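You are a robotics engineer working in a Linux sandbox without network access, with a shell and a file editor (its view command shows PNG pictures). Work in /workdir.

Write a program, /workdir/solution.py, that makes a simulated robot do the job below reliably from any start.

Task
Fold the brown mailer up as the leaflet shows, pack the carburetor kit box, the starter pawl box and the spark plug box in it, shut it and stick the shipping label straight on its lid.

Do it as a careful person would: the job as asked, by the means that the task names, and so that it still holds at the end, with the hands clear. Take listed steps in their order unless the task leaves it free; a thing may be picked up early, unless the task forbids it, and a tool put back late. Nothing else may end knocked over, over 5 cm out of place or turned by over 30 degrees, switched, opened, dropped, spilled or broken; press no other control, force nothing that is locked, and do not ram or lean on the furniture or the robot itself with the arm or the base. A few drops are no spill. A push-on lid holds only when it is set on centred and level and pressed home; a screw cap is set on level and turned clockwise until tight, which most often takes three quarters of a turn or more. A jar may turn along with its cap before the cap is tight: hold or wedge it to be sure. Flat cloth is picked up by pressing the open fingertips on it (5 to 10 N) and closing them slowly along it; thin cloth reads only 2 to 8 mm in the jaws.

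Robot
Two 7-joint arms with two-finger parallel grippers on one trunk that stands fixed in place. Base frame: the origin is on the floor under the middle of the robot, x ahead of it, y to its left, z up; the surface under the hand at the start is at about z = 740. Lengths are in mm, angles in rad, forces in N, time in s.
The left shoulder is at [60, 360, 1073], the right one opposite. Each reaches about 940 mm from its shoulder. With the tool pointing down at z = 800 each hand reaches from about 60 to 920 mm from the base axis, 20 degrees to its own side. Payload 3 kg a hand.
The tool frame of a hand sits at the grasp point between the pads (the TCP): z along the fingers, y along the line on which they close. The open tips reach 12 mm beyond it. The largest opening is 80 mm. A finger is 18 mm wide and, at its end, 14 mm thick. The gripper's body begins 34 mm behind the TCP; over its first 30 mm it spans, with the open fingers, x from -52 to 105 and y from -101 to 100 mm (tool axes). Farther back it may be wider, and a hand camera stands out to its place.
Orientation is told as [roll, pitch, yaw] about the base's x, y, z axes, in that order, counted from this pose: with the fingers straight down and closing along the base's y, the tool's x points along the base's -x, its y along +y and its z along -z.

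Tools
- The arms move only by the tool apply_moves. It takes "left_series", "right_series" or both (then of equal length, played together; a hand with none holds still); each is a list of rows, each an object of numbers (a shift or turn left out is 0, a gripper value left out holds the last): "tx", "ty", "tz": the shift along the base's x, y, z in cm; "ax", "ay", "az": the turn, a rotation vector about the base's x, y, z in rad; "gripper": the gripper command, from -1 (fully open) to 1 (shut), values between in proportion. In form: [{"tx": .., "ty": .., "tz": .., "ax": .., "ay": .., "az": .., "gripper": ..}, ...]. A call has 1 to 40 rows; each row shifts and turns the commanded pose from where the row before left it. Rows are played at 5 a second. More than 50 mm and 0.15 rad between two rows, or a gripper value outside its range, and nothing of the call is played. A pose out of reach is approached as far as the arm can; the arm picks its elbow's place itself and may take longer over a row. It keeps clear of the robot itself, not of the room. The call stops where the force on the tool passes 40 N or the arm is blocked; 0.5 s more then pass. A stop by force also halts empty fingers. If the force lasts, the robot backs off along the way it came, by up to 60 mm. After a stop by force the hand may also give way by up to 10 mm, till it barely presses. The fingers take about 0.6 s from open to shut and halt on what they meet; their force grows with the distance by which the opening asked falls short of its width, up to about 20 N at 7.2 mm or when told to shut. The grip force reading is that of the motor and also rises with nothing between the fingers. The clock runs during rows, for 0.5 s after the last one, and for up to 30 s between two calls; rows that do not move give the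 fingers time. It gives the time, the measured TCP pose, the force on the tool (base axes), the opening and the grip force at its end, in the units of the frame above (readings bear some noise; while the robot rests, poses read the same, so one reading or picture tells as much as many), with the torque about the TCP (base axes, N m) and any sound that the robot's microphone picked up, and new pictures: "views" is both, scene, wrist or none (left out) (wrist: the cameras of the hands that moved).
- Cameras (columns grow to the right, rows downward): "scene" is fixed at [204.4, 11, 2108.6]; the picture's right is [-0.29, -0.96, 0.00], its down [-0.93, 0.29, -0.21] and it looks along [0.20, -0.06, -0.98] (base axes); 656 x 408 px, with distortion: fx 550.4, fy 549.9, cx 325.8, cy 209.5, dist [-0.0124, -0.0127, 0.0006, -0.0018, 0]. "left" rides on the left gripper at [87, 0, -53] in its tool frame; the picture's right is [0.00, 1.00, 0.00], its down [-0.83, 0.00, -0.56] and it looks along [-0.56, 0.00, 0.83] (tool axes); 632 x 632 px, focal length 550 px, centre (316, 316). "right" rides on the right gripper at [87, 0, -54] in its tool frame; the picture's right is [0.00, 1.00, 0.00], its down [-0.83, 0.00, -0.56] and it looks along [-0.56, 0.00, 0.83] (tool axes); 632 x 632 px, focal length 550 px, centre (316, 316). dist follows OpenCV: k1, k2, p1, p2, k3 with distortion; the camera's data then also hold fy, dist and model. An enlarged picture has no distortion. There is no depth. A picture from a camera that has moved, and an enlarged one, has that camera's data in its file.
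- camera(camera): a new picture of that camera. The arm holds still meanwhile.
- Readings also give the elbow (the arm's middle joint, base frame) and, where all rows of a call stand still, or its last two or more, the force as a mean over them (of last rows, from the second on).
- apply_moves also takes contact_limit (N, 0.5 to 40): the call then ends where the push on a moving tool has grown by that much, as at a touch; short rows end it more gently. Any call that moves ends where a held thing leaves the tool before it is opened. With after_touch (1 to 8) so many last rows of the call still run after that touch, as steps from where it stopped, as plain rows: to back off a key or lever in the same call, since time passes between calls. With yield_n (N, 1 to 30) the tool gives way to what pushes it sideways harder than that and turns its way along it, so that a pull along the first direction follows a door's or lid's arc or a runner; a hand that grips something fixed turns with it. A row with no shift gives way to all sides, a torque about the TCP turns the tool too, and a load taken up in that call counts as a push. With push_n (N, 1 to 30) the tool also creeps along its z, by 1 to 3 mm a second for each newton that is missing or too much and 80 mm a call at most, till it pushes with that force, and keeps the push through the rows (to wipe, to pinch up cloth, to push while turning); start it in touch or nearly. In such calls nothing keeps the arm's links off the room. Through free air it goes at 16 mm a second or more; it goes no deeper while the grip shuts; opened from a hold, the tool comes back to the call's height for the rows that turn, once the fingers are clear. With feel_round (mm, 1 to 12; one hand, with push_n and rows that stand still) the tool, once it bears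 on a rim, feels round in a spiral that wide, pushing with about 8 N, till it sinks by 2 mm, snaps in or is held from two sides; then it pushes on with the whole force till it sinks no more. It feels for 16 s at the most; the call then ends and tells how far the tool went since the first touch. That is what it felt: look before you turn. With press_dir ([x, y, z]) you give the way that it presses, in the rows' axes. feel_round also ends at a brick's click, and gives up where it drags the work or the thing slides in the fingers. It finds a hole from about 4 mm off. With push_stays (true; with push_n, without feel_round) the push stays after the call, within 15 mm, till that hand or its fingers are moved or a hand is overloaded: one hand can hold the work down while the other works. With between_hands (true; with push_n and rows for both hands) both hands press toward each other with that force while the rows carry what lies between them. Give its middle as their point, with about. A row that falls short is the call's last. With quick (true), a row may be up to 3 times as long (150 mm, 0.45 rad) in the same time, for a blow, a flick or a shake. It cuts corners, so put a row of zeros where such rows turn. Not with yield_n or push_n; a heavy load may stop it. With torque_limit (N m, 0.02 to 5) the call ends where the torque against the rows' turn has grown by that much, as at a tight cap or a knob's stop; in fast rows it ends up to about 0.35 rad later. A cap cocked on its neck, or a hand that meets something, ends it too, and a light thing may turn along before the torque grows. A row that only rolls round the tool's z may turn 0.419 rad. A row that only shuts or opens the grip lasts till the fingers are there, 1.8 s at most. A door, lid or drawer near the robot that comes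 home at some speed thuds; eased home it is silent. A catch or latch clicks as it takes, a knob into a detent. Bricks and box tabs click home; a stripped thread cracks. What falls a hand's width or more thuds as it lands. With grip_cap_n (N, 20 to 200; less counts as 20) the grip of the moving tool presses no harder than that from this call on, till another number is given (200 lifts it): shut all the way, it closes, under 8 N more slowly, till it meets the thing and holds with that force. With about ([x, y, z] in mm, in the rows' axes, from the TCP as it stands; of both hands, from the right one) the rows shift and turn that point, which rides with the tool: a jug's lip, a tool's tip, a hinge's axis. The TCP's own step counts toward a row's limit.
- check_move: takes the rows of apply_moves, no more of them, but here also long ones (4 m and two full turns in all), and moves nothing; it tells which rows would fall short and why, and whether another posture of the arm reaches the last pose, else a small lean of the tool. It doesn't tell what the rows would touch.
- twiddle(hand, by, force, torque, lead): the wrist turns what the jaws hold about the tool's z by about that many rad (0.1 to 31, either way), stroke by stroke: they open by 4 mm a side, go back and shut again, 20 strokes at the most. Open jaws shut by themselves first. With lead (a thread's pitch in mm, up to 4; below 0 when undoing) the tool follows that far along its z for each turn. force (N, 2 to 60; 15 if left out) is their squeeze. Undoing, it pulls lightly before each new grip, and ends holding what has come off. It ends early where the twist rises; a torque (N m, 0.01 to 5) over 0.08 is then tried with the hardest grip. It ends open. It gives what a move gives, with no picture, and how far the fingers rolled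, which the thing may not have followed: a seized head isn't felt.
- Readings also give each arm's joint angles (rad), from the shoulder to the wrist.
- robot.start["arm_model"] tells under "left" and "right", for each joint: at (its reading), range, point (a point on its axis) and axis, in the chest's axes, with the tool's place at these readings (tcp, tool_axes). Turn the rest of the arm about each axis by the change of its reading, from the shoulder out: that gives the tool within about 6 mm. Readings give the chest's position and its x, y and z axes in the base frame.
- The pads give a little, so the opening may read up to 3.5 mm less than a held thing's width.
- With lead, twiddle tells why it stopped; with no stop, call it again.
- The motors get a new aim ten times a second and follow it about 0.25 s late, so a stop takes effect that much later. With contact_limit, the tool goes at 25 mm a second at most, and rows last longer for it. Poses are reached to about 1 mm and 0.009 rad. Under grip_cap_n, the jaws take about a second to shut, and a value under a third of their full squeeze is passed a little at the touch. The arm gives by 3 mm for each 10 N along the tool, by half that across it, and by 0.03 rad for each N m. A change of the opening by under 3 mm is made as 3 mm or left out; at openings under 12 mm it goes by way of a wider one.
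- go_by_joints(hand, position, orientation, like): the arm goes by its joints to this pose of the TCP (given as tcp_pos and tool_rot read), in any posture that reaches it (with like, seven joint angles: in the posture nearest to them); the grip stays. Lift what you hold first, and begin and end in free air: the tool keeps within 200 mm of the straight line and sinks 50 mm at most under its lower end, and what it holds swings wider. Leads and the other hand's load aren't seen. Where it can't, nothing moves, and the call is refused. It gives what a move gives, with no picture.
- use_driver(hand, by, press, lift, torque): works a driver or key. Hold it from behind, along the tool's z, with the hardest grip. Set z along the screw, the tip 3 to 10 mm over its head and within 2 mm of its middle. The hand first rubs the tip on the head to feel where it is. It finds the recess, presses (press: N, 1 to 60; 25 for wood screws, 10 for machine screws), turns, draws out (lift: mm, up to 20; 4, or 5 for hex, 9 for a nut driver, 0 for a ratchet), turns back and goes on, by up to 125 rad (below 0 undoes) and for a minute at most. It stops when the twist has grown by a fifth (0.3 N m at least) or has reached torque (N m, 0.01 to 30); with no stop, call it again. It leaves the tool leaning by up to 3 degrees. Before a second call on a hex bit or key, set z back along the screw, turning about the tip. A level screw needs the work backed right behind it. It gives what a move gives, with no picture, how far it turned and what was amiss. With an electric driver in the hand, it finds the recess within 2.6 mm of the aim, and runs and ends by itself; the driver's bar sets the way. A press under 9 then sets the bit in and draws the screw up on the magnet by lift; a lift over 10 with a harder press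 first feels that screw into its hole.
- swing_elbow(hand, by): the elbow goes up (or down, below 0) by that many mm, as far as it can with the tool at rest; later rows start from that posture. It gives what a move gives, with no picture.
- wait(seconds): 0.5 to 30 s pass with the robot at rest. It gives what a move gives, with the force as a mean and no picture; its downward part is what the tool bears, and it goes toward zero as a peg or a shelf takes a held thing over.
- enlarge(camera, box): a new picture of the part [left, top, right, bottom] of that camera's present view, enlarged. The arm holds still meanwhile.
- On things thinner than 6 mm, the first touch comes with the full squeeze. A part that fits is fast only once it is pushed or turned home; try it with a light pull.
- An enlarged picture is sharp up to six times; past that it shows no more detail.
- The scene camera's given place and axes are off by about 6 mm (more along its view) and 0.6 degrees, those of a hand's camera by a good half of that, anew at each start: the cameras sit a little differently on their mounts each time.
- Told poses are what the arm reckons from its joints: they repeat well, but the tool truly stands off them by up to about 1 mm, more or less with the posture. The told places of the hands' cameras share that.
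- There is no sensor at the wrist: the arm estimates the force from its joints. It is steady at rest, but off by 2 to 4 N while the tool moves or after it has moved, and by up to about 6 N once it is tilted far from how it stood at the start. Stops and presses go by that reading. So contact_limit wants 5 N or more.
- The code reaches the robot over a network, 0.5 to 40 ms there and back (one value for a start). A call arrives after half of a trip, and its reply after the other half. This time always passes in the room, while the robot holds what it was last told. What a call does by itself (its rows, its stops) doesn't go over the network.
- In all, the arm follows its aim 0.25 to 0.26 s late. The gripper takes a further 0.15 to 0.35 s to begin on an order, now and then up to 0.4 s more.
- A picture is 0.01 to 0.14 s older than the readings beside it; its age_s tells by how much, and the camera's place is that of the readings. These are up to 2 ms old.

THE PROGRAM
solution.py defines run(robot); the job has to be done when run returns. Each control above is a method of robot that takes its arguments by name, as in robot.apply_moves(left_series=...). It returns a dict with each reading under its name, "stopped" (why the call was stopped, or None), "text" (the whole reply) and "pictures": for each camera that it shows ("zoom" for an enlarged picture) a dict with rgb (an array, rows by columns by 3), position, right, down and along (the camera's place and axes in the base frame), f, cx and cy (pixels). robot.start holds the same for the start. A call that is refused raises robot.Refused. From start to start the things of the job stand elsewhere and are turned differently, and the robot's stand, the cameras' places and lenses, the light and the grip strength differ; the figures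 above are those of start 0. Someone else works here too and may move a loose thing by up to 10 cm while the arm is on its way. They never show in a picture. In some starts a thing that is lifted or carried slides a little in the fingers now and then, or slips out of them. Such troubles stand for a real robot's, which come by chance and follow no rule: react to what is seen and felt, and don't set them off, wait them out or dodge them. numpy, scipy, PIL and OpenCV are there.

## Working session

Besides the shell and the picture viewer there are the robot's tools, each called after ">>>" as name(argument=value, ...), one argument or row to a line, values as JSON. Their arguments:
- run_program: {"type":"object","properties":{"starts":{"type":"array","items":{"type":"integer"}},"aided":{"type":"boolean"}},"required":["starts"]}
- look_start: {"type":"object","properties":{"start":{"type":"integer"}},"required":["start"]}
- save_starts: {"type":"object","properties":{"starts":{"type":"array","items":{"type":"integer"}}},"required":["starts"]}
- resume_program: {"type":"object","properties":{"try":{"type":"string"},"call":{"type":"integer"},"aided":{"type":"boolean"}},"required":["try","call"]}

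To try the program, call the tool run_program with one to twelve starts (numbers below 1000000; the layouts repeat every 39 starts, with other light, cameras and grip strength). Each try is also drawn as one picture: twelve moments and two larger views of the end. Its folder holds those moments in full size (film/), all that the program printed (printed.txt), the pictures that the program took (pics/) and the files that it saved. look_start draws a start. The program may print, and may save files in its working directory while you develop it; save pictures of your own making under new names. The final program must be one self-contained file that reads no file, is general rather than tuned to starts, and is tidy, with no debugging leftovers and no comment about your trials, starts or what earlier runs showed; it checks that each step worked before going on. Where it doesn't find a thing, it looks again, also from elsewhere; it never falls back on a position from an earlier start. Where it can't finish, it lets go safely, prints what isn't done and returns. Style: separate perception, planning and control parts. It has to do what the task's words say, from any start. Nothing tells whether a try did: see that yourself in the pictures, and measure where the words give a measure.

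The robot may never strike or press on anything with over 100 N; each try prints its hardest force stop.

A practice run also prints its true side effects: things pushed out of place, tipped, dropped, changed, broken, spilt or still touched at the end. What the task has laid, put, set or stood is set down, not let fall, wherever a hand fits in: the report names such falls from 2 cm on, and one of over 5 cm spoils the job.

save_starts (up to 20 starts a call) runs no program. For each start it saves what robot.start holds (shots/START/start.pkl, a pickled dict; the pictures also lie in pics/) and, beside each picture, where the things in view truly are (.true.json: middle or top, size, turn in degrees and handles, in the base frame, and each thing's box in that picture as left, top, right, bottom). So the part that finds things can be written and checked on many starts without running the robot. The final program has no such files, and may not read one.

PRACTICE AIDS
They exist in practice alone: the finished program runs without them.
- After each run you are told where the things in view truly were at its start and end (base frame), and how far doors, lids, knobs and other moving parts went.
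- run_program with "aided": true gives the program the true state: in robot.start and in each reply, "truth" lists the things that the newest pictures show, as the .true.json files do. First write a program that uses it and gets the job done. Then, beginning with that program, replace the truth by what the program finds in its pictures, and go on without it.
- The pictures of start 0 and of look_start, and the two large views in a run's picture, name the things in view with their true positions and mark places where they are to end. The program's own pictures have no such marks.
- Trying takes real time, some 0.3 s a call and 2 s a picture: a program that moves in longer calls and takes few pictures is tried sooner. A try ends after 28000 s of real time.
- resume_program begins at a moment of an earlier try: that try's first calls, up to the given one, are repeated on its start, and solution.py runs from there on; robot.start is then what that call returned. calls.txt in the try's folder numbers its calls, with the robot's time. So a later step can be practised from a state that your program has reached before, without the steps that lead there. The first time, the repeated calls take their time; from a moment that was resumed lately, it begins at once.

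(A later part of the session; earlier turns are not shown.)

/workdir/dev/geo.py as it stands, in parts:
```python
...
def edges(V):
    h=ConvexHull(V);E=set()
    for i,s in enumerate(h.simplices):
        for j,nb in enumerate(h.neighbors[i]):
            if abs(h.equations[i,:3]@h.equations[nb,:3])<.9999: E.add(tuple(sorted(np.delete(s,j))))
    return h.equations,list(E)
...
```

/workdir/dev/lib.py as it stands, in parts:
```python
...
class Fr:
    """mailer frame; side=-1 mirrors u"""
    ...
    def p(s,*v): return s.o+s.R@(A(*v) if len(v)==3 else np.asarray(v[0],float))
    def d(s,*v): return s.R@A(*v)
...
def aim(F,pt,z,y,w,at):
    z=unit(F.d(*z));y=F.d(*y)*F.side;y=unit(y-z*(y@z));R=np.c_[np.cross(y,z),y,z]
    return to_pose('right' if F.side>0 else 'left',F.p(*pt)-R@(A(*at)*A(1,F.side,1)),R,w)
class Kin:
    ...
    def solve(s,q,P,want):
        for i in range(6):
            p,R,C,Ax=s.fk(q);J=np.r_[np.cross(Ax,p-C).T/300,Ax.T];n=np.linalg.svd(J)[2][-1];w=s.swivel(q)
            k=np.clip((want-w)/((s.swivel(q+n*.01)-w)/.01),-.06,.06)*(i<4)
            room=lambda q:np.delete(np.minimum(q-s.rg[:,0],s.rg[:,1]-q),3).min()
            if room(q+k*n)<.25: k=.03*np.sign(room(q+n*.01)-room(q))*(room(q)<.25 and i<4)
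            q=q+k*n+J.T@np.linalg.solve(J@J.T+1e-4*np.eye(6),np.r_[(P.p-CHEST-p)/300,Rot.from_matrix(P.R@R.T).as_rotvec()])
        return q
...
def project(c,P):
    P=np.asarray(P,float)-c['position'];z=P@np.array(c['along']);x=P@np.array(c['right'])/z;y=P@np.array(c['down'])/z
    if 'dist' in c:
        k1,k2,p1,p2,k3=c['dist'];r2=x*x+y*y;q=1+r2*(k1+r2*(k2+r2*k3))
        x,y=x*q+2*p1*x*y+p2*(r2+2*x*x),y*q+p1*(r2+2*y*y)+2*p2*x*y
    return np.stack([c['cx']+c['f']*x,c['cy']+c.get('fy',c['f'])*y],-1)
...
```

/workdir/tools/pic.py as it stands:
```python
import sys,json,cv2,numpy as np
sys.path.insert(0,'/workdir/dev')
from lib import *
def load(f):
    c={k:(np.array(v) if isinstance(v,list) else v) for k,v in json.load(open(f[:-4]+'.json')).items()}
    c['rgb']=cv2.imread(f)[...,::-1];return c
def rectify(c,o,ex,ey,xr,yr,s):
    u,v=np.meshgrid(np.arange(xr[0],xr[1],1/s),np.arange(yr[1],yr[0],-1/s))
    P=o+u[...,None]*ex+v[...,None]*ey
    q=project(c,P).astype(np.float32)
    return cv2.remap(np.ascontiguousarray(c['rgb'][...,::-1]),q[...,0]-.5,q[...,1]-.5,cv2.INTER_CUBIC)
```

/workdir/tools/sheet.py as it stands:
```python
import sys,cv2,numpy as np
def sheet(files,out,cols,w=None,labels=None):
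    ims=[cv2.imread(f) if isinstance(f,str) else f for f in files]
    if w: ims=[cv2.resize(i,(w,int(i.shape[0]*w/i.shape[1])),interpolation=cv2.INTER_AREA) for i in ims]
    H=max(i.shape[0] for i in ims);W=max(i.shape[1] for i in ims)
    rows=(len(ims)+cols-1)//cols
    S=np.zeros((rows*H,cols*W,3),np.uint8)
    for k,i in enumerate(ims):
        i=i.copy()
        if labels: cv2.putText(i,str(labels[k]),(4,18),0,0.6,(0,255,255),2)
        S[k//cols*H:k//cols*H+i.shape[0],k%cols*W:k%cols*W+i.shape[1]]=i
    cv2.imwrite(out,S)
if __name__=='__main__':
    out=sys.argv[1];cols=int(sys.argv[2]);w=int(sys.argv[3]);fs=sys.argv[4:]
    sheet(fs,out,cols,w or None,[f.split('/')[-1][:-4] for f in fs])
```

View /workdir/start0/pics/000_scene.png

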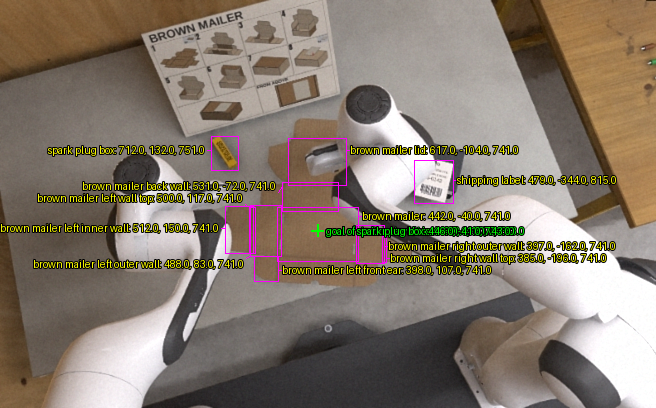

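View /workdir/v/leaf.png

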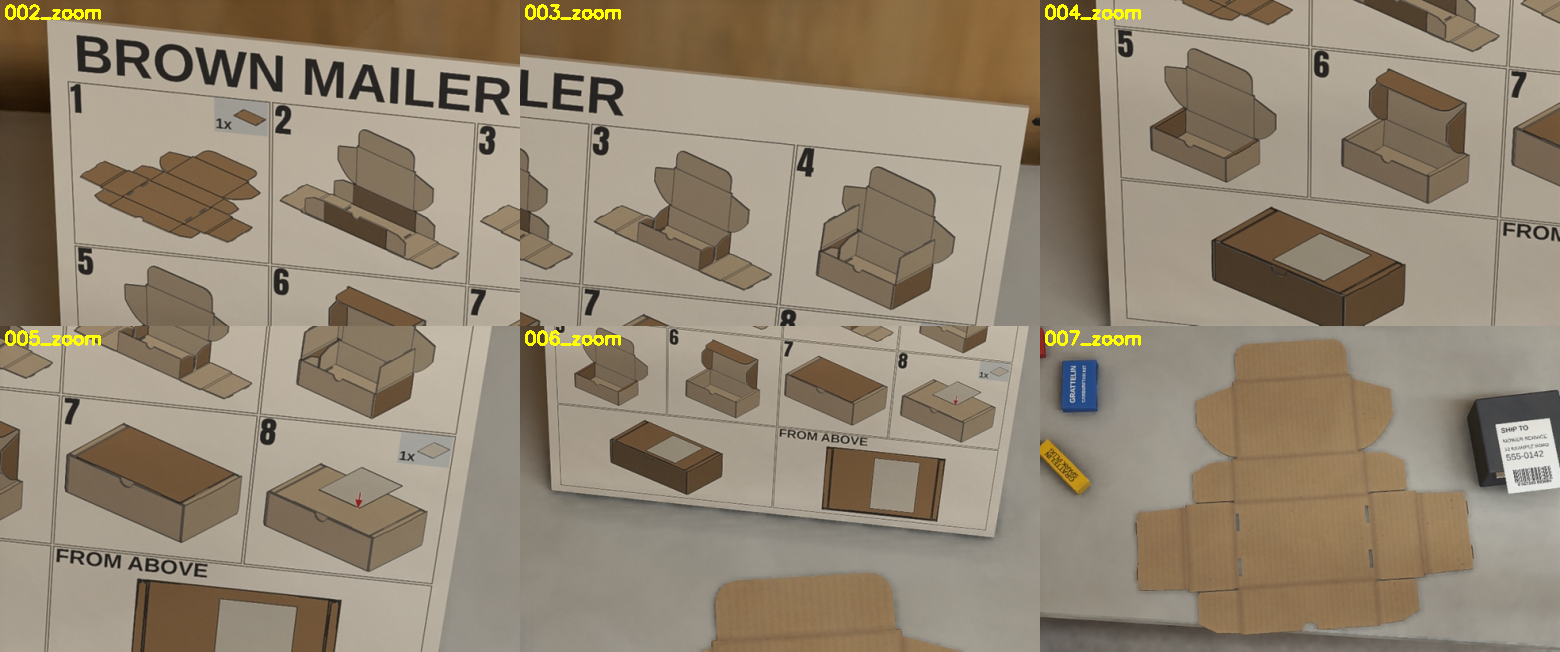

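```bash
cd /workdir; cat tools/top2.py; python3 -c "
import json
for t in json.load(open('shots/0/pics/000_scene.true.json'))['things'][:40]: print({k:v for k,v in t.items() if k!='box'})
" | cut -c1-330 | head -30; cat tools/edges.json
```

```text
import sys;sys.path.insert(0,'/workdir/tools')
from pic import *
from sheet import sheet
ims=[];ns=[int(a) for a in sys.argv[1:]]
for n in ns:
    c=load(f'/workdir/shots/{n}/pics/000_scene.png');s=.25
    im=rectify(c,A(0,0,740),-Y,X,(-800,800),(100,1200),s)
    for x in range(200,1200,100): cv2.line(im,(0,int((1200-x)*s)),(10 if x%500 else 30,int((1200-x)*s)),(0,255,255),1)
    for y in range(-600,601,200): cv2.line(im,(int((800-y)*s),265),(int((800-y)*s),275),(0,255,255),1)
    ims.append(im)
sheet(ims,'/workdir/v/a.png',5,None,ns)
{'name': 'brown mailer', 'centre': [442.0, -40.0, 741.0], 'size': [196.0, 123.0, 3.0], 'yaw': -110.0, 'tilt': 0, 'foot_top_z': [740.0, 743.0]}
{'name': 'carburetor kit box', 'centre': [463.0, 248.0, 748.0], 'size': [75.0, 50.0, 17.0], 'yaw': 18.0, 'tilt': 0, 'foot_top_z': [740.0, 757.0]}
{'name': 'brown mailer inside', 'top': [446.0, -41.0, 743.0], 'size': [152.0, 96.0], 'yaw': -110.0}
{'name': 'starter pawl box', 'centre': [557.0, 313.0, 748.0], 'size': [60.0, 42.0, 17.0], 'yaw': 124.0, 'tilt': 0, 'foot_top_z': [740.0, 757.0]}
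{'name': 'spark plug box', 'centre': [712.0, 132.0, 751.0], 'size': [88.0, 24.0, 22.0], 'yaw': -163.0, 'tilt': 0, 'foot_top_z': [740.0, 762.0]}
{'name': 'shipping label', 'centre': [479.0, -344.0, 815.0], 'size': [76.0, 100.0, 0.0], 'yaw': -121.0, 'tilt': 0, 'foot_top_z': [814.0, 816.0]}
{'name': 'brown mailer left inner wall', 'centre': [512.0, 150.0, 741.0], 'handles': [[520.0, 173.0, 741.0]], 'moves': 'turns', 'axis': [0.94, -0.35, 0.0], 'pivot': [501.0, 120.0, 741.0], 'now': 0.0, 'shut_open': [90.0, 0.0]}
{'name': 'brown mailer right back ear', 'centre': [487.0, -186.0, 741.0], 'handles': [[476.0, -206.0, 741.0]], 'moves': 'turns', 'axis': [-0.94, 0.35, 0.0], 'pivot': [498.0, -161.0, 741.0], 'now': 0.0, 'shut_open': [90.0, 0.0]}
{'name': 'brown mailer left wall top', 'centre': [500.0, 117.0, 741.0], 'moves': 'turns', 'axis': [0.94, -0.35, 0.0], 'pivot': [499.0, 114.0, 741.0], 'now': 0.0, 'shut_open': [90.0, 0.0]}
{'name': 'brown mailer back wall', 'centre': [531.0, -72.0, 741.0], 'moves': 'turns', 'axis': [-0.35, -0.94, 0.0], 'pivot': [500.0, -61.0, 741.0], 'now': -0.0, 'shut_open': [90.0, 0.0]}
{'name': 'brown mailer right lid wing', 'centre': [580.0, -209.0, 741.0], 'handles': [[583.0, -235.0, 741.0]], 'moves': 'turns', 'axis': [-0.94, 0.35, 0.0], 'pivot': [586.0, -185.0, 741.0], 'now': 0.0, 'shut_open': [90.0, 0.0]}
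{'name': 'brown mailer left outer wall', 'centre': [488.0, 83.0, 741.0], 'moves': 'turns', 'axis': [0.94, -0.35, 0.0], 'pivot': [476.0, 53.0, 741.0], 'now': 0.0, 'shut_open': [90.0, 0.0]}
{'name': 'brown mailer lid', 'centre': [617.0, -104.0, 741.0], 'moves': 'turns', 'axis': [-0.35, -0.94, 0.0], 'pivot': [561.0, -83.0, 741.0], 'now': -0.0, 'shut_open': [90.0, 0.0]}
{'name': 'brown mailer right outer wall', 'centre': [397.0, -162.0, 741.0], 'moves': 'turns', 'axis': [-0.94, 0.35, 0.0], 'pivot': [408.0, -132.0, 741.0], 'now': 0.0, 'shut_open': [90.0, 0.0]}
{'name': 'brown mailer left front ear', 'centre': [398.0, 107.0, 741.0], 'handles': [[409.0, 127.0, 741.0]], 'moves': 'turns', 'axis': [0.94, -0.35, 0.0], 'pivot': [386.0, 82.0, 741.0], 'now': -0.0, 'shut_open': [90.0, 0.0]}
{'name': 'brown mailer right wall top', 'centre': [385.0, -196.0, 741.0], 'moves': 'turns', 'axis': [-0.94, 0.35, 0.0], 'pivot': [386.0, -193.0, 741.0], 'now': 0.0, 'shut_open': [90.0, 0.0]}
{"0": 293.0, "1": 344.0, "2": 297.5, "3": 402.5, "4": 390.5, "5": 338.0, "6": 348.5, "7": 278.0, "8": 402.5, "9": 351.5, "10": 342.5, "11": 392.0, "12": 302.0, "13": 411.5, "14": 257.0, "15": 390.5, "16": 287.0, "17": 302.0, "18": 350.0, "19": 383.0, "20": 294.5, "21": 318.5, "22": 267.5, "23": 293.0, "24": 339.5, "25": 399.5, "26": 402.5, "27": 300.5, "28": 246.5, "29": 336.5, "30": 303.5, "31": 263.0, "32": 302.0, "33": 239.0, "34": 413.0, "35": 446.0, "36": 359.0, "37": 399.5, "38": 350.0}
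```

```bash
cd /workdir; cat dev/job.py; cat > /tmp/col.py <<'E'
import sys;sys.path.insert(0,'/workdir/tools')
from pic import *
E=json.load(open('/workdir/tools/edges.json'))
R={}
for n in range(39):
    T={}
    for cam in('scene','left','right'):
        for t in json.load(open(f'shots/{n}/pics/000_{cam}.true.json'))['things']:T[t['name']]=t
    for cam in('scene','left','right'):
        c=load(f'shots/{n}/pics/000_{cam}.png');L=np.log(c['rgb'].astype(float)+4)
        vis={t['name'] for t in json.load(open(f'shots/{n}/pics/000_{cam}.true.json'))['things']}
        def samp(P):
            q=project(c,P).round().astype(int);ok=(q[:,0]>=0)&(q[:,1]>=0)&(q[:,0]<L.shape[1])&(q[:,1]<L.shape[0])&((P-c['position'])@c['along']>10)
            return L[q[ok,1],q[ok,0]]
        g=np.random.rand(3000,2);tab=samp(np.c_[E[str(n)]+30+g[:,0]*450,-550+g[:,1]*1100,np.full(3000,740.)])
        f=lambda l:np.c_[l[:,0]-l[:,1],l[:,1]-l[:,2],l[:,1]]
        if len(tab)<100:continue
        ft=f(tab);gr=ft[abs(ft[:,0]+ft[:,1])<.25];w=np.median(gr,0) if len(gr)>20 else None
        if w is None:continue
        R.setdefault((cam=='scene','table'),[]).append(w)
        for k in('brown mailer','carburetor kit box','starter pawl box','spark plug box','shipping label'):
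            if k not in vis:continue
            t=T[k];F=Fr(t['centre'],t['yaw'],1,t['foot_top_z'][1]);s=samp(np.array([F.p((a-.5)*t['size'][0]*.8,(b-.5)*t['size'][1]*.8,0) for a,b in g[:200]]))
            if len(s)>150:R.setdefault((cam=='scene',k),[]).append(np.median(f(s),0)-w)
    print(n,[ (k[:5],T[k]['size']) for k in T if k.endswith('box')] if n%13==0 else '',[k for k in T if not k.startswith('brown') and not k.endswith('box') and 'label' not in k] or '',end='; ')
np.set_printoptions(precision=2)
print()
for k,v in R.items():print(k,len(v),*np.percentile(v,[3,15,50,85,97],axis=0).T)
E
python3 /tmp/col.py; python3 tools/sheet.py v/a.png 6 310 $(for i in 1 4 5 7 9 12 14 15 18 19 22 25 26 28 32 33 35 36; do echo shots/$i/pics/000_scene.png; done)
```

```text
def job(b):
    h='right';F=here(b);begin(b,h,F(0,0,60,0,w=80),55);b.go(h,F(0,0,12,0,w=80),step=16)
    kw=dict(push_n=6,press_dir=[0,0,-1]);b.stay(h,8,**kw);print(b.pose(h).p,b.force(h))
    P=b.cmd[h];b.go(h,P._replace(yaw=P.yaw+30),turn=6,views='wrist',**kw);rep(b,'twist 30, 6 N',h);print(b.last['right_wrist_torque'])
    kw['push_n']=15;b.stay(h,4,**kw);P=b.cmd[h];b.go(h,P._replace(yaw=P.yaw-30),turn=6,views='wrist',**kw);rep(b,'twist -30, 15 N',h);print(b.last['right_wrist_torque'])
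    P=b.cmd[h];b.go(h,P+A(-30,0,0),step=6,views='wrist',**kw);rep(b,'drag -30',h)
    b.go(h,b.cmd[h]+25*Z);F=here(b);b.go(h,[F(201,0,25,90,w=80),F(201,0,8,90,w=80)],step=35)
    kw['push_n']=10;b.stay(h,8,**kw);P=b.cmd[h];b.go(h,P._replace(yaw=P.yaw-20),turn=5,views='wrist',**kw);rep(b,'inner wall twist -20, 10 N',h);print(b.last['right_wrist_torque'])
0 [('carbu', [75.0, 50.0, 17.0]), ('start', [60.0, 42.0, 17.0]), ('spark', [88.0, 24.0, 22.0])] ; 1  ; 2  ; 3  ; 4  ; 5  ; 6  ; 7  ; 8  ; 9  ; 10  ; 11  ; 12  ; 13 [('carbu', [75.0, 50.0, 17.0]), ('start', [60.0, 42.0, 17.0]), ('spark', [88.0, 24.0, 22.0])] ; 14  ; 15  ; 16  ; 17  ; 18  ; 19  ; 20  ; 21  ['leaflet']; 22  ; 23  ; 24  ; 25  ; 26 [('carbu', [75.0, 50.0, 17.0]), ('start', [60.0, 42.0, 17.0]), ('spark', [88.0, 24.0, 22.0])] ; 27  ; 28  ; 29  ; 30  ; 31  ; 32  ; 33  ; 34  ; 35  ; 36  ; 37  ; 38  ; 
(True, 'table') 39 [-0.02  0.01  0.04  0.07  0.08] [-0.01  0.02  0.07  0.09  0.11] [4.91 5.   5.1  5.21 5.3 ]
(True, 'brown mailer') 39 [0.07 0.17 0.18 0.19 0.2 ] [0.04 0.24 0.26 0.27 0.29] [-0.45 -0.36 -0.29 -0.19 -0.12]
(True, 'carburetor kit box') 38 [-0.56 -0.51 -0.4  -0.04  0.02] [-0.56 -0.53 -0.47 -0.09 -0.  ] [-1.06 -0.78 -0.63 -0.42  0.2 ]
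(True, 'starter pawl box') 39 [-0.    0.23  0.92  1.06  1.11] [-0.02  0.04  0.08  0.12  0.18] [-1.44 -1.19 -1.02 -0.48  0.17]
(True, 'spark plug box') 39 [-0.03  0.01  0.19  0.23  0.25] [-0.05 -0.01  0.82  1.3   1.39] [-0.61 -0.41 -0.3  -0.02  0.27]
(True, 'shipping label') 39 [-0.04 -0.03 -0.02  0.01  0.06] [-0.07 -0.05 -0.03 -0.01  0.06] [-0.6  -0.02  0.34  0.45  0.51]
(False, 'table') 78 [-0.03  0.    0.04  0.07  0.08] [0.   0.04 0.08 0.11 0.13] [4.91 5.   5.13 5.24 5.31]
(False, 'carburetor kit box') 30 [-0.7  -0.66 -0.61 -0.56 -0.37] [-0.64 -0.63 -0.61 -0.59 -0.5 ] [-0.76 -0.65 -0.59 -0.5  -0.42]
(False, 'starter pawl box') 33 [0.87 1.11 1.21 1.29 1.33] [0.04 0.07 0.1  0.15 0.18] [-1.34 -1.27 -1.15 -1.07 -0.88]
(False, 'spark plug box') 29 [0.19 0.21 0.22 0.23 0.26] [1.05 1.2  1.44 1.64 1.83] [-0.3  -0.1   0.01  0.07  0.15]
(False, 'brown mailer') 11 [0.15 0.17 0.18 0.19 0.2 ] [0.23 0.25 0.26 0.27 0.27] [-0.38 -0.35 -0.28 -0.24 -0.13]
(False, 'shipping label') 10 [-0.05 -0.03 -0.01  0.    0.01] [-0.1  -0.1  -0.05 -0.02 -0.01] [0.23 0.29 0.34 0.42 0.51]
```

View /workdir/v/a.png

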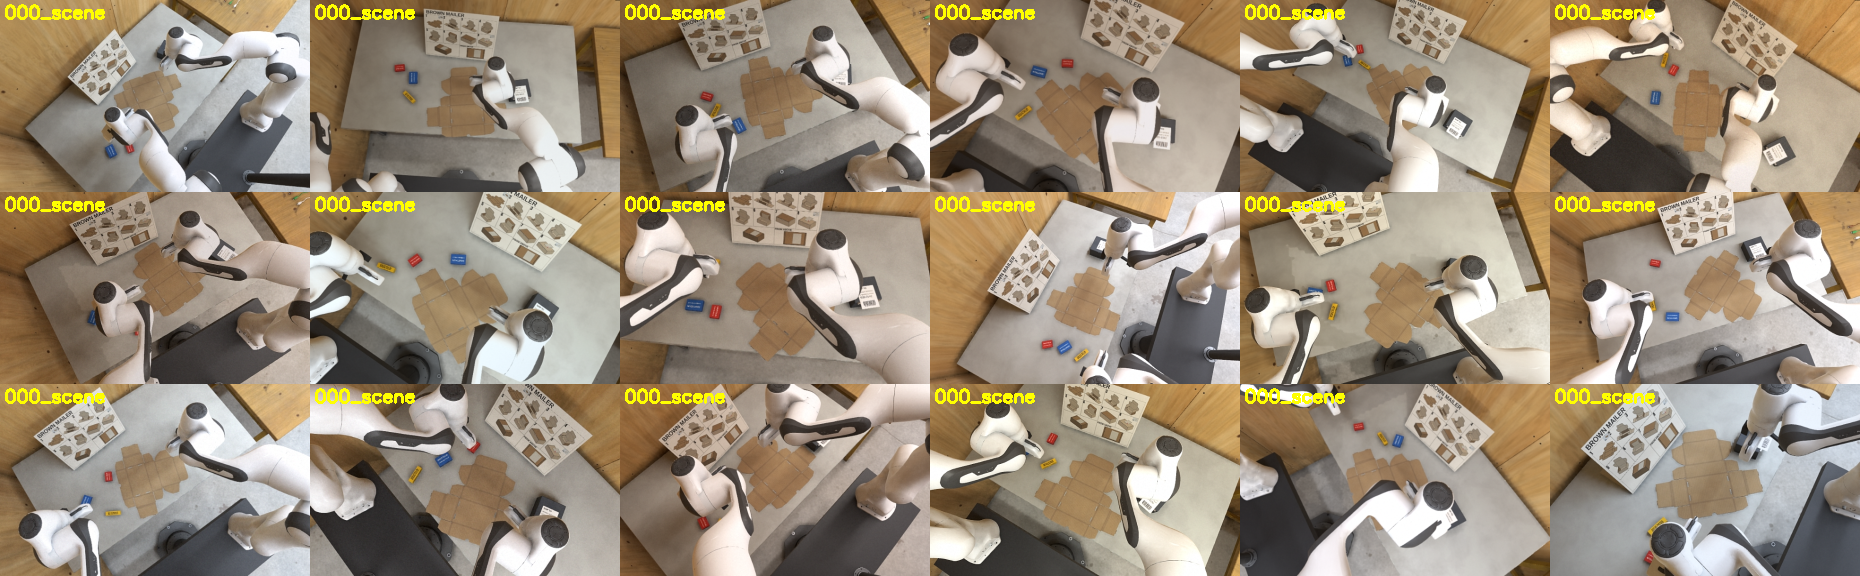

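```bash
mkdir -p /workdir/src && cd /workdir/src && cat > 10_geometry.py <<'E'
"""Fold a roll-end mailer, pack three boxes in it, shut it and stick a label on its lid.

The file has five parts: geometry, perception, planning, control and the job itself.
Lengths are in mm, forces in N and angles in degrees (joint angles in rad).
"""
import itertools
from typing import NamedTuple

import cv2
import numpy as np
from scipy.optimize import least_squares
from scipy.spatial.transform import Rotation


class Failed(Exception):
    """A step did not come out as it should."""


# ======================================================================================
# Geometry
# ======================================================================================

X, Y, Z = np.eye(3)
TABLE = 740.0                            # height of the table top
HANDS = ("left", "right")
SIDE = {"right": 1, "left": -1}
OTHER = {"left": "right", "right": "left"}
TIP = 12.2                               # the fingertips lie this far beyond the TCP
FINGER = 13.3                            # thickness of a fingertip along the closing line
FINGERS_DOWN = np.diag([-1.0, 1.0, -1.0])


def vec(*values):
    return np.array(values, float)


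def sin(angle):
    return np.sin(np.radians(angle))


def cos(angle):
    return np.cos(np.radians(angle))


def bearing(x, y):
    return np.degrees(np.arctan2(y, x))


def wrap(angle, middle=0.0, period=360.0):
    """The equivalent of an angle that lies nearest to `middle`."""
    return (angle - middle + period / 2) % period - period / 2 + middle


def unit(vector):
    return np.asarray(vector, float) / np.linalg.norm(vector)


def rotation(axis, angle):
    x, y, z = unit(axis)
    cross = np.array([[0, -z, y], [z, 0, -x], [-y, x, 0]])
    return np.eye(3) + sin(angle) * cross + (1 - cos(angle)) * cross @ cross


def tilt_matrix(lean):
    """The turn that tips an upright thing by |lean| degrees toward the direction of `lean`."""
    return Rotation.from_rotvec(np.radians(vec(-lean[1], lean[0], 0))).as_matrix()


def rectangle(left, right, near, far):
    return np.array([(left, near), (right, near), (right, far), (left, far)], float)


class Pose(NamedTuple):
    """A hand: its TCP, its turn about the vertical, its lean and its opening."""

    p: np.ndarray
    yaw: float
    lean: np.ndarray
    width: float

    @classmethod
    def from_axes(cls, hand, p, axes, width):
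        up = -axes[:, 2]
        level = np.hypot(*up[:2])
        lean = up[:2] / max(level, 1e-9) * bearing(up[2], level)
        upright = tilt_matrix(lean).T @ axes @ FINGERS_DOWN
        return cls(np.array(p, float), wrap(bearing(*upright[:2, 0]), 90 * SIDE[hand]), lean, width)

    @property
    def axes(self):
        return tilt_matrix(self.lean) @ rotation(Z, self.yaw) @ FINGERS_DOWN

    def __add__(self, shift):
        return self._replace(p=self.p + shift)

    def grip(self, width):
        return self._replace(width=width)

    def drawn_back(self, distance):
        return self + -distance * self.axes[:, 2]

    def toward(self, goal, share):
        return Pose(self.p + (goal.p - self.p) * share, self.yaw + (goal.yaw - self.yaw) * share,
                    self.lean + (goal.lean - self.lean) * share, goal.width)


class Frame:
    """Level axes of a thing: u to its right, v to its back, z up.

    The frame `of` the left hand mirrors u, so that one plan serves both hands.
    """

    def __init__(self, origin, yaw, side=1, height=TABLE):
        self.origin = vec(origin[0], origin[1], height)
        self.yaw, self.side = yaw, side
        self.axes = rotation(Z, yaw) * vec(side, 1, 1)

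    def of(self, hand):
        return Frame(self.origin, self.yaw, SIDE[hand], self.origin[2])

    def point(self, u, v, z=0.0):
        return self.origin + self.way(u, v, z)

    def way(self, u, v, z=0.0):
        return self.axes @ vec(u, v, z)

    def local(self, points):
        return (points - self.origin) @ self.axes

    def outline(self, corners):
        return np.asarray(corners, float) @ self.axes[:2, :2].T + self.origin[:2]

    def pose(self, u, v, z, turn=0, lean=(0, 0), width=0, at=(0, 0, TIP)):
        """The pose that has the tool's point `at` at (u, v, z).

        The camera is behind the fingers (+v) at turn 0, outside them at 90 and before them at 180.
        """
        pose = Pose(self.point(u, v, z), self.yaw + 90 + self.side * turn, self.way(*lean)[:2], width)
        return pose + -pose.axes @ (vec(*at) * vec(1, self.side, 1))

    def aimed(self, place, along, closing, width, at=(0, 0, TIP)):
        """The pose that has `at` at `place`, with given ways of the fingers and the closing line."""
        z = unit(self.way(*along))
        y = self.way(*closing) * self.side
        y = unit(y - z * (y @ z))
        axes = np.c_[np.cross(y, z), y, z]
        p = self.point(*place) - axes @ (vec(*at) * vec(1, self.side, 1))
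        return Pose.from_axes("right" if self.side > 0 else "left", p, axes, width)


class Panel(NamedTuple):
    """A stiff part of the flat blank, hinged to its parent."""

    parent: str
    pivot: tuple
    axis: tuple
    outline: np.ndarray


CARD = 2.8                               # thickness of the board
WALL_CREASE = 61.7                       # the front and back creases, from the middle
SIDE_CREASE = 99.0
EAR_CREASE = 95.3
WING_CREASE = 87.5
WALL = 64.8                              # height of the walls, crease to crease
LID = 119.0
FLAP = 58.5
RIM = 67.0                               # height of the folded box


def blank_panels():
    flap = [(82.3, 245.5), (82.3, 284), (76.4, 298), (62.3, 304)]
    panels = {
        "base": Panel("", (0, 0), (1, 0), rectangle(-99, 99, -61.7, 61.7)),
        "front wall": Panel("base", (0, -61.7), (-1, 0), rectangle(-95.3, 95.3, -126.3, -61.7)),
        "back wall": Panel("base", (0, 61.7), (1, 0), rectangle(-95.3, 95.3, 61.7, 126.5)),
        "lid": Panel("back wall", (0, 126.5), (1, 0), rectangle(-87.5, 87.5, 126.5, 245.5)),
        "tuck flap": Panel("lid", (0, 245.5), (1, 0), np.r_[flap, np.array(flap[::-1]) * (-1, 1)]),
    }
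    ear = np.array([(95.3, 64.5), (152, 64.5), (152, 108), (128, 122), (95.3, 124)])
    wing = [(87.5, 129.5), (101, 133), (115, 142), (127, 155), (142.3, 180), (142.3, 219), (87.5, 239)]
    inner = [(170.5, -58.5), (232.3, -55.7), (235, -44), (235, 44), (232.3, 55.7), (170.5, 58.5)]
    for hand, side in SIDE.items():
        for name, parent, crease, outline in (
                ("front ear", "front wall", 95.3, ear * (1, -1)),
                ("back ear", "back wall", 95.3, ear),
                ("outer wall", "base", 99, rectangle(99, 164, -62.8, 62.8)),
                ("wall top", f"{hand} outer wall", 164, rectangle(164, 170.5, -60, 60)),
                ("inner wall", f"{hand} wall top", 170.5, inner),
                ("lid wing", "lid", 87.5, wing)):
            panels[f"{hand} {name}"] = Panel(parent, (side * crease, 0), (0, -side),
                                             np.array(outline) * (side, 1))
    return panels


PANELS = blank_panels()
CREASES = tuple(PANELS)[1:]


class Mailer(NamedTuple):
    """Where the mailer is and how far each crease is folded."""

    x: float
    y: float
    yaw: float
    folds: dict

    @classmethod
    def flat(cls, x, y, yaw):
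        return cls(x, y, yaw, dict.fromkeys(CREASES, 0.0))

    @property
    def frame(self):
        return Frame((self.x, self.y), self.yaw)

    def folded(self, folds):
        return self._replace(folds={**self.folds, **folds})

    def placements(self):
        """For each panel, the turn and shift that take it from the flat blank to the base frame."""
        placed = {"base": (rotation(Z, self.yaw), vec(self.x, self.y, TABLE + CARD / 2))}
        for name in CREASES:
            panel = PANELS[name]
            turn, shift = placed[panel.parent]
            folded = turn @ rotation((*panel.axis, 0), self.folds[name])
            placed[name] = (folded, shift + (turn - folded)[:, :2] @ panel.pivot)
        return placed

    def polygons(self):
        return {name: PANELS[name].outline @ turn[:, :2].T + shift
                for name, (turn, shift) in self.placements().items()}


BOX_SIZES = {"carburetor kit box": (75, 50, 17),
             "starter pawl box": (60, 42, 17),
             "spark plug box": (88, 24, 22)}


class Box(NamedTuple):
    """A small box: its middle, the way of its length, its size as it lies, and what it lies on."""

    x: float
    y: float
    yaw: float
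    size: tuple
    floor: float = TABLE

    @property
    def outline(self):
        length, width = self.size[0] / 2, self.size[1] / 2
        return Frame((self.x, self.y), self.yaw).outline(rectangle(-length, length, -width, width))

    @property
    def corners(self):
        return np.array([(*corner, self.floor + z) for corner in self.outline for z in (0, self.size[2])])


LABEL = rectangle(-38, 38, -50, 50)      # in the label's own frame
FEEDER = rectangle(-60, 60, -28, 92)
FEEDER_TOP = 815.0


class Kinematics:
    """One arm's joints, from the model that the robot gives."""

    def __init__(self, model, hand, chest):
        self.side = SIDE[hand]
        self.zero = np.array(model["at"])
        self.low, self.high = np.array(model["range"]).T
        self.points = np.array(model["point"]) + chest
        self.joint_axes = [unit(axis) for axis in model["axis"]]
        self.tcp = np.array(model["tcp"]) + chest
        self.tool_axes = Rotation.from_matrix(np.array(model["tool_axes"]).T).as_matrix()

    def forward(self, joints):
        """The TCP, the tool's axes, and a point and the axis of each joint."""
        turn, shift, points, axes = np.eye(3), np.zeros(3), [], []
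        for point, axis, angle in zip(self.points, self.joint_axes, np.degrees(joints - self.zero)):
            points.append(turn @ point + shift)
            axes.append(turn @ axis)
            turn = turn @ rotation(axis, angle)
            shift = points[-1] - turn @ point
        return turn @ self.tcp + shift, turn @ self.tool_axes, np.array(points), np.array(axes)

    def swivel(self, joints):
        """How far the elbow is swung outward from straight up."""
        points = self.forward(joints)[2]
        line, elbow = unit(points[4] - points[0]), points[3] - points[0]
        up = unit(Z - line * line[2])
        return bearing(elbow @ up, elbow @ np.cross(line, up) * self.side)

    def room(self, joints):
        """The least distance of a joint from its limits, the elbow's bend aside."""
        return np.delete(np.minimum(joints - self.low, self.high - joints), 3).min()

    def _linearised(self, joints, pose):
        tcp, tool, points, axes = self.forward(joints)
        error = np.r_[(pose.p - tcp) / 300, Rotation.from_matrix(pose.axes @ tool.T).as_rotvec()]
        return np.r_[np.cross(axes, tcp - points).T / 300, axes.T], error

    def reach(self, joints, pose, rounds=4):
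        """The joint angles near the given ones that put the tool at the pose."""
        for _ in range(rounds):
            jacobian, error = self._linearised(joints, pose)
            change = jacobian.T @ np.linalg.solve(jacobian @ jacobian.T + 1e-3 * np.eye(6), error)
            joints = joints + change / max(1, abs(change).max() / 0.4)
        return joints

    def posture(self, pose, swivel):
        """Joint angles for a pose, with the elbow as near to `swivel` as the joints' ranges allow."""
        azimuth = np.arctan2(360 + pose.p[1] * self.side, pose.p[0] - 60)
        guess = vec(azimuth - 1, 0.75, 0.9, 2.4, -1.2, 0.65, azimuth + 0.8 - np.radians(pose.yaw * self.side))
        joints = self.reach(guess, pose, 14)
        for _ in range(24):
            free = np.linalg.svd(self._linearised(joints, pose)[0])[2][-1]
            now = self.swivel(joints)
            step = np.clip((swivel - now) / (self.swivel(joints + free * 0.01) - now) * 0.01, -0.08, 0.08)
            if self.room(joints + step * free) < 0.25:
                if self.room(joints) >= 0.25:
                    break
                step = 0.04 * np.sign(self.room(joints + free * 0.01) - self.room(joints))
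            joints = self.reach(joints + step * free, pose, 1)
            if abs(step) < 0.005:
                break
        return self.reach(joints, pose, 2)

    def route(self, joints, poses, goal):
        """Few (pose, joint angles) stops between which joint motion stays close to the poses."""
        postures = [joints]
        for left, pose in zip(range(len(poses) - 1, 0, -1), poses[1:]):
            postures.append(self.reach(postures[-1] + (goal - postures[-1]) / left, pose, 3))
        stops = [0]
        for end in range(2, len(poses)):
            start = stops[-1]
            line = np.array([pose.p for pose in poses[start:end + 1]])
            passed = [self.forward(postures[start] + (postures[end] - postures[start]) * share)[0]
                      for share in (0.25, 0.5, 0.75)]
            if max(np.linalg.norm(line - point, axis=1).min() for point in passed) > 14:
                stops.append(end - 1)
        return [(poses[stop], postures[stop]) for stop in stops[1:] + [len(poses) - 1]]


def slack(hand, pose):
    """How much farther the arm could stretch at this pose."""
    along = pose.axes[:, 2]
    flange = pose.p - 207 * along - vec(60, -360 * SIDE[hand], 1073)
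    axial = flange @ along
    return 719 - np.hypot(axial, np.linalg.norm(flange - axial * along) - 88)
E
cat > 40_control.py <<'E'


# ======================================================================================
# Control
# ======================================================================================

DOWNWARD = {"press_dir": [0, 0, -1]}


class Dropped(Failed):
    """What a hand carried has left its fingers."""


class Arms:
    """Moves the hands through poses and keeps the newest readings."""

    def __init__(self, robot):
        self.robot = robot
        self.readings = dict(robot.start)
        chest = vec(*robot.start["chest position"])
        self.kinematics = {hand: Kinematics(robot.start["arm_model"][hand], hand, chest) for hand in HANDS}
        self.aim = {hand: self.pose(hand) for hand in HANDS}

    def call(self, control, **arguments):
        reply = getattr(self.robot, control)(**arguments)
        self.readings.update(reply)
        return reply

    def pose(self, hand):
        axes = Rotation.from_euler("xyz", self.readings[f"{hand}_tool_rot"]).as_matrix() @ FINGERS_DOWN
        return Pose.from_axes(hand, self.readings[f"{hand}_tcp_pos"], axes, self.width(hand))

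    def width(self, hand):
        return self.readings[f"{hand}_grip_width"]

    def force(self, hand):
        return vec(*self.readings[f"{hand}_wrist_force"])

    def joints(self, hand):
        return vec(*self.readings[f"{hand}_joint angles"])

    def wait(self, seconds):
        self.call("wait", seconds=seconds)

    def resume_from_measured(self, hand):
        self.aim[hand] = self.pose(hand).grip(self.aim[hand].width)

    def _rows(self, paths, step, turn):
        """The poses of each hand, row by row, beginning with the present ones."""
        rows = {hand: [self.aim[hand]] for hand in paths}
        for index in range(max(map(len, paths.values()))):
            legs = {hand: (rows[hand][-1], path[min(index, len(path) - 1)]) for hand, path in paths.items()}
            count = max(1, *(int(np.ceil(share - 1e-6)) for start, end in legs.values() for share in (
                np.linalg.norm(end.p - start.p) / step,
                np.linalg.norm([end.yaw - start.yaw, *(end.lean - start.lean)]) / turn)))
            for hand, (start, end) in legs.items():
                rows[hand] += [start.toward(end, (row + 1) / count) for row in range(count)]
        return rows

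    @staticmethod
    def _series(poses):
        return [dict(zip(("tx", "ty", "tz", "ax", "ay", "az", "gripper"), map(float, (
            *(end.p - start.p) / 10, *Rotation.from_matrix(end.axes @ start.axes.T).as_rotvec(),
            np.clip(1 - end.width / 40, -1, 1))))) for start, end in zip(poses, poses[1:])]

    def move(self, paths, step=40, turn=8, carrying=False, **options):
        """Play a list of poses for each given hand; returns the last reply.

        A stop raises Failed, unless it is the touch that `contact_limit` asks for.
        """
        rows = self._rows(paths, step, turn)
        while True:
            played = {hand: poses[:41] for hand, poses in rows.items()}
            reply = self.call("apply_moves", **{f"{hand}_series": self._series(poses)
                                                for hand, poses in played.items()}, **options)
            stop = reply["stopped"] or ""
            short = "out of reach" in reply["text"]
            for hand, poses in played.items():
                self.aim[hand] = poses[-1]
                if stop or short or "push_n" in options:
                    self.resume_from_measured(hand)
            if "left the tool" in stop:
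                if carrying:
                    raise Dropped(stop)
                done = int(stop.split("row ")[1].split()[0])
                return self.move({hand: poses[min(done, len(poses) - 1):] for hand, poses in rows.items()},
                                 step, turn, **options)
            if stop and "contact_limit" not in options:
                raise Failed(stop)
            if short and any(np.linalg.norm(self.aim[hand].p - played[hand][-1].p) > 12 for hand in rows):
                raise Failed("a pose is out of reach")
            rows = {hand: poses[40:] for hand, poses in rows.items()}
            if stop or any(len(poses) < 2 for poses in rows.values()):
                return reply

    def go(self, hand, *poses, **options):
        return self.move({hand: poses}, **options)

    def grip(self, hand, width, rows=4, **options):
        return self.go(hand, *[self.aim[hand].grip(width)] * rows, **options)

    def lift(self, hand, height):
        self.go(hand, self.aim[hand] + 12 * Z, self.aim[hand] + height * Z, step=30)
        self.resume_from_measured(hand)

    def hold_down(self, hand, force, rows=12):
        """Press straight down from close above, and keep pressing while the other hand works."""
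        options = dict(push_n=force, push_stays=True, **DOWNWARD)
        self.go(hand, *[self.aim[hand]] * rows, **options)
        self.go(hand, *[self.aim[hand] + self.force(hand) * vec(0.35, 0.35, 0)] * 4, **options)
        if self.force(hand)[2] < force / 2:
            raise Failed(f"the {hand} hand finds nothing to press on")

    def _by_joints(self, hand, pose, joints):
        angles = Rotation.from_matrix(pose.axes @ FINGERS_DOWN).as_euler("xyz")
        try:
            reply = self.call("go_by_joints", hand=hand, position=pose.p.tolist(),
                              orientation=angles.tolist(), like=joints.tolist())
        except self.robot.Refused:
            return False
        self.aim[hand] = pose.grip(self.aim[hand].width)
        if reply["stopped"]:
            self.resume_from_measured(hand)
            raise Failed(reply["stopped"])
        return True

    def unfold(self, hand, pose, swivel=45):
        """Go from any posture to a pose high in free air, with the elbow out."""
        joints = self.kinematics[hand].posture(pose, swivel)
        for share in (0.5, 1.0):
            if self._by_joints(hand, pose, joints):
                break
            self.go(hand, self.aim[hand].toward(pose, share))
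        else:
            self._by_joints(hand, pose, joints)

    def travel(self, hand, *path, swivel=45):
        """Go through free air along the poses, and arrive with the elbow at `swivel`."""
        if abs(path[-1].width - self.aim[hand].width) > 0.5:
            self.grip(hand, path[-1].width, 1)
        poses = [self.aim[hand]]
        for end in path:
            start = poses[-1]
            count = int(max(6, np.linalg.norm(end.p - start.p) / 15, abs(end.yaw - start.yaw) / 6))
            poses += [start.toward(end, (index + 1) / count) for index in range(count)]
        arm = self.kinematics[hand]
        for pose, joints in arm.route(self.joints(hand), poses, arm.posture(path[-1], swivel)):
            if not self._by_joints(hand, pose, joints):
                self.go(hand, pose.grip(self.aim[hand].width))
E
cd /workdir; python3 -c "
import pickle;d=pickle.load(open('shots/0/start.pkl','rb'));print(list(d));print({k:(v if k!='rgb' else v.shape) for k,v in d['pictures']['scene'].items()});print({k:(v if k!='rgb' else v.shape) for k,v in d['pictures']['left'].items()})"; ls runs/063_start24; head -5 runs/063_start24/calls.txt
```

```text
['stopped', 'text', 'clock', 'left_tcp_pos', 'left_tool_rot', 'left_wrist_force', 'left_wrist_torque', 'left_grip_width', 'left_grasp_force', 'left_joint angles', 'left_elbow', 'right_tcp_pos', 'right_tool_rot', 'right_wrist_force', 'right_wrist_torque', 'right_grip_width', 'right_grasp_force', 'right_joint angles', 'right_elbow', 'chest position', 'chest axes', 'pictures', 'arm_model']
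{'position': array([ 204.4,   11. , 2108.6]), 'right': array([-0.2937, -0.9559,  0.    ]), 'down': array([-0.9337,  0.2869, -0.2144]), 'along': array([ 0.205 , -0.063 , -0.9767]), 'f': 550.4, 'cx': 325.8, 'cy': 209.5, 'fy': 549.9, 'dist': array([-0.0124, -0.0127,  0.0006, -0.0018,  0.    ]), 'model': 'radial', 'age_s': 0.075, 'rgb': (408, 656, 3)}
{'position': array([ 416.2,  216.8, 1097.1]), 'right': array([1.8e-03, 1.0e+00, 8.0e-04]), 'down': array([ 0.828 , -0.0019,  0.5608]), 'along': array([ 5.608e-01, -3.000e-04, -8.280e-01]), 'f': 550.5, 'cx': 316.0, 'cy': 316.0, 'age_s': 0.038, 'rgb': (632, 632, 3)}
calls.txt
film
film.png
first.pkl
last.pkl
pics
printed.txt
solution.py
1 2.5 s go_by_joints
2 3.3 s apply_moves
3 4.6 s apply_moves
4 6.7 s apply_moves
5 8.2 s apply_moves
```

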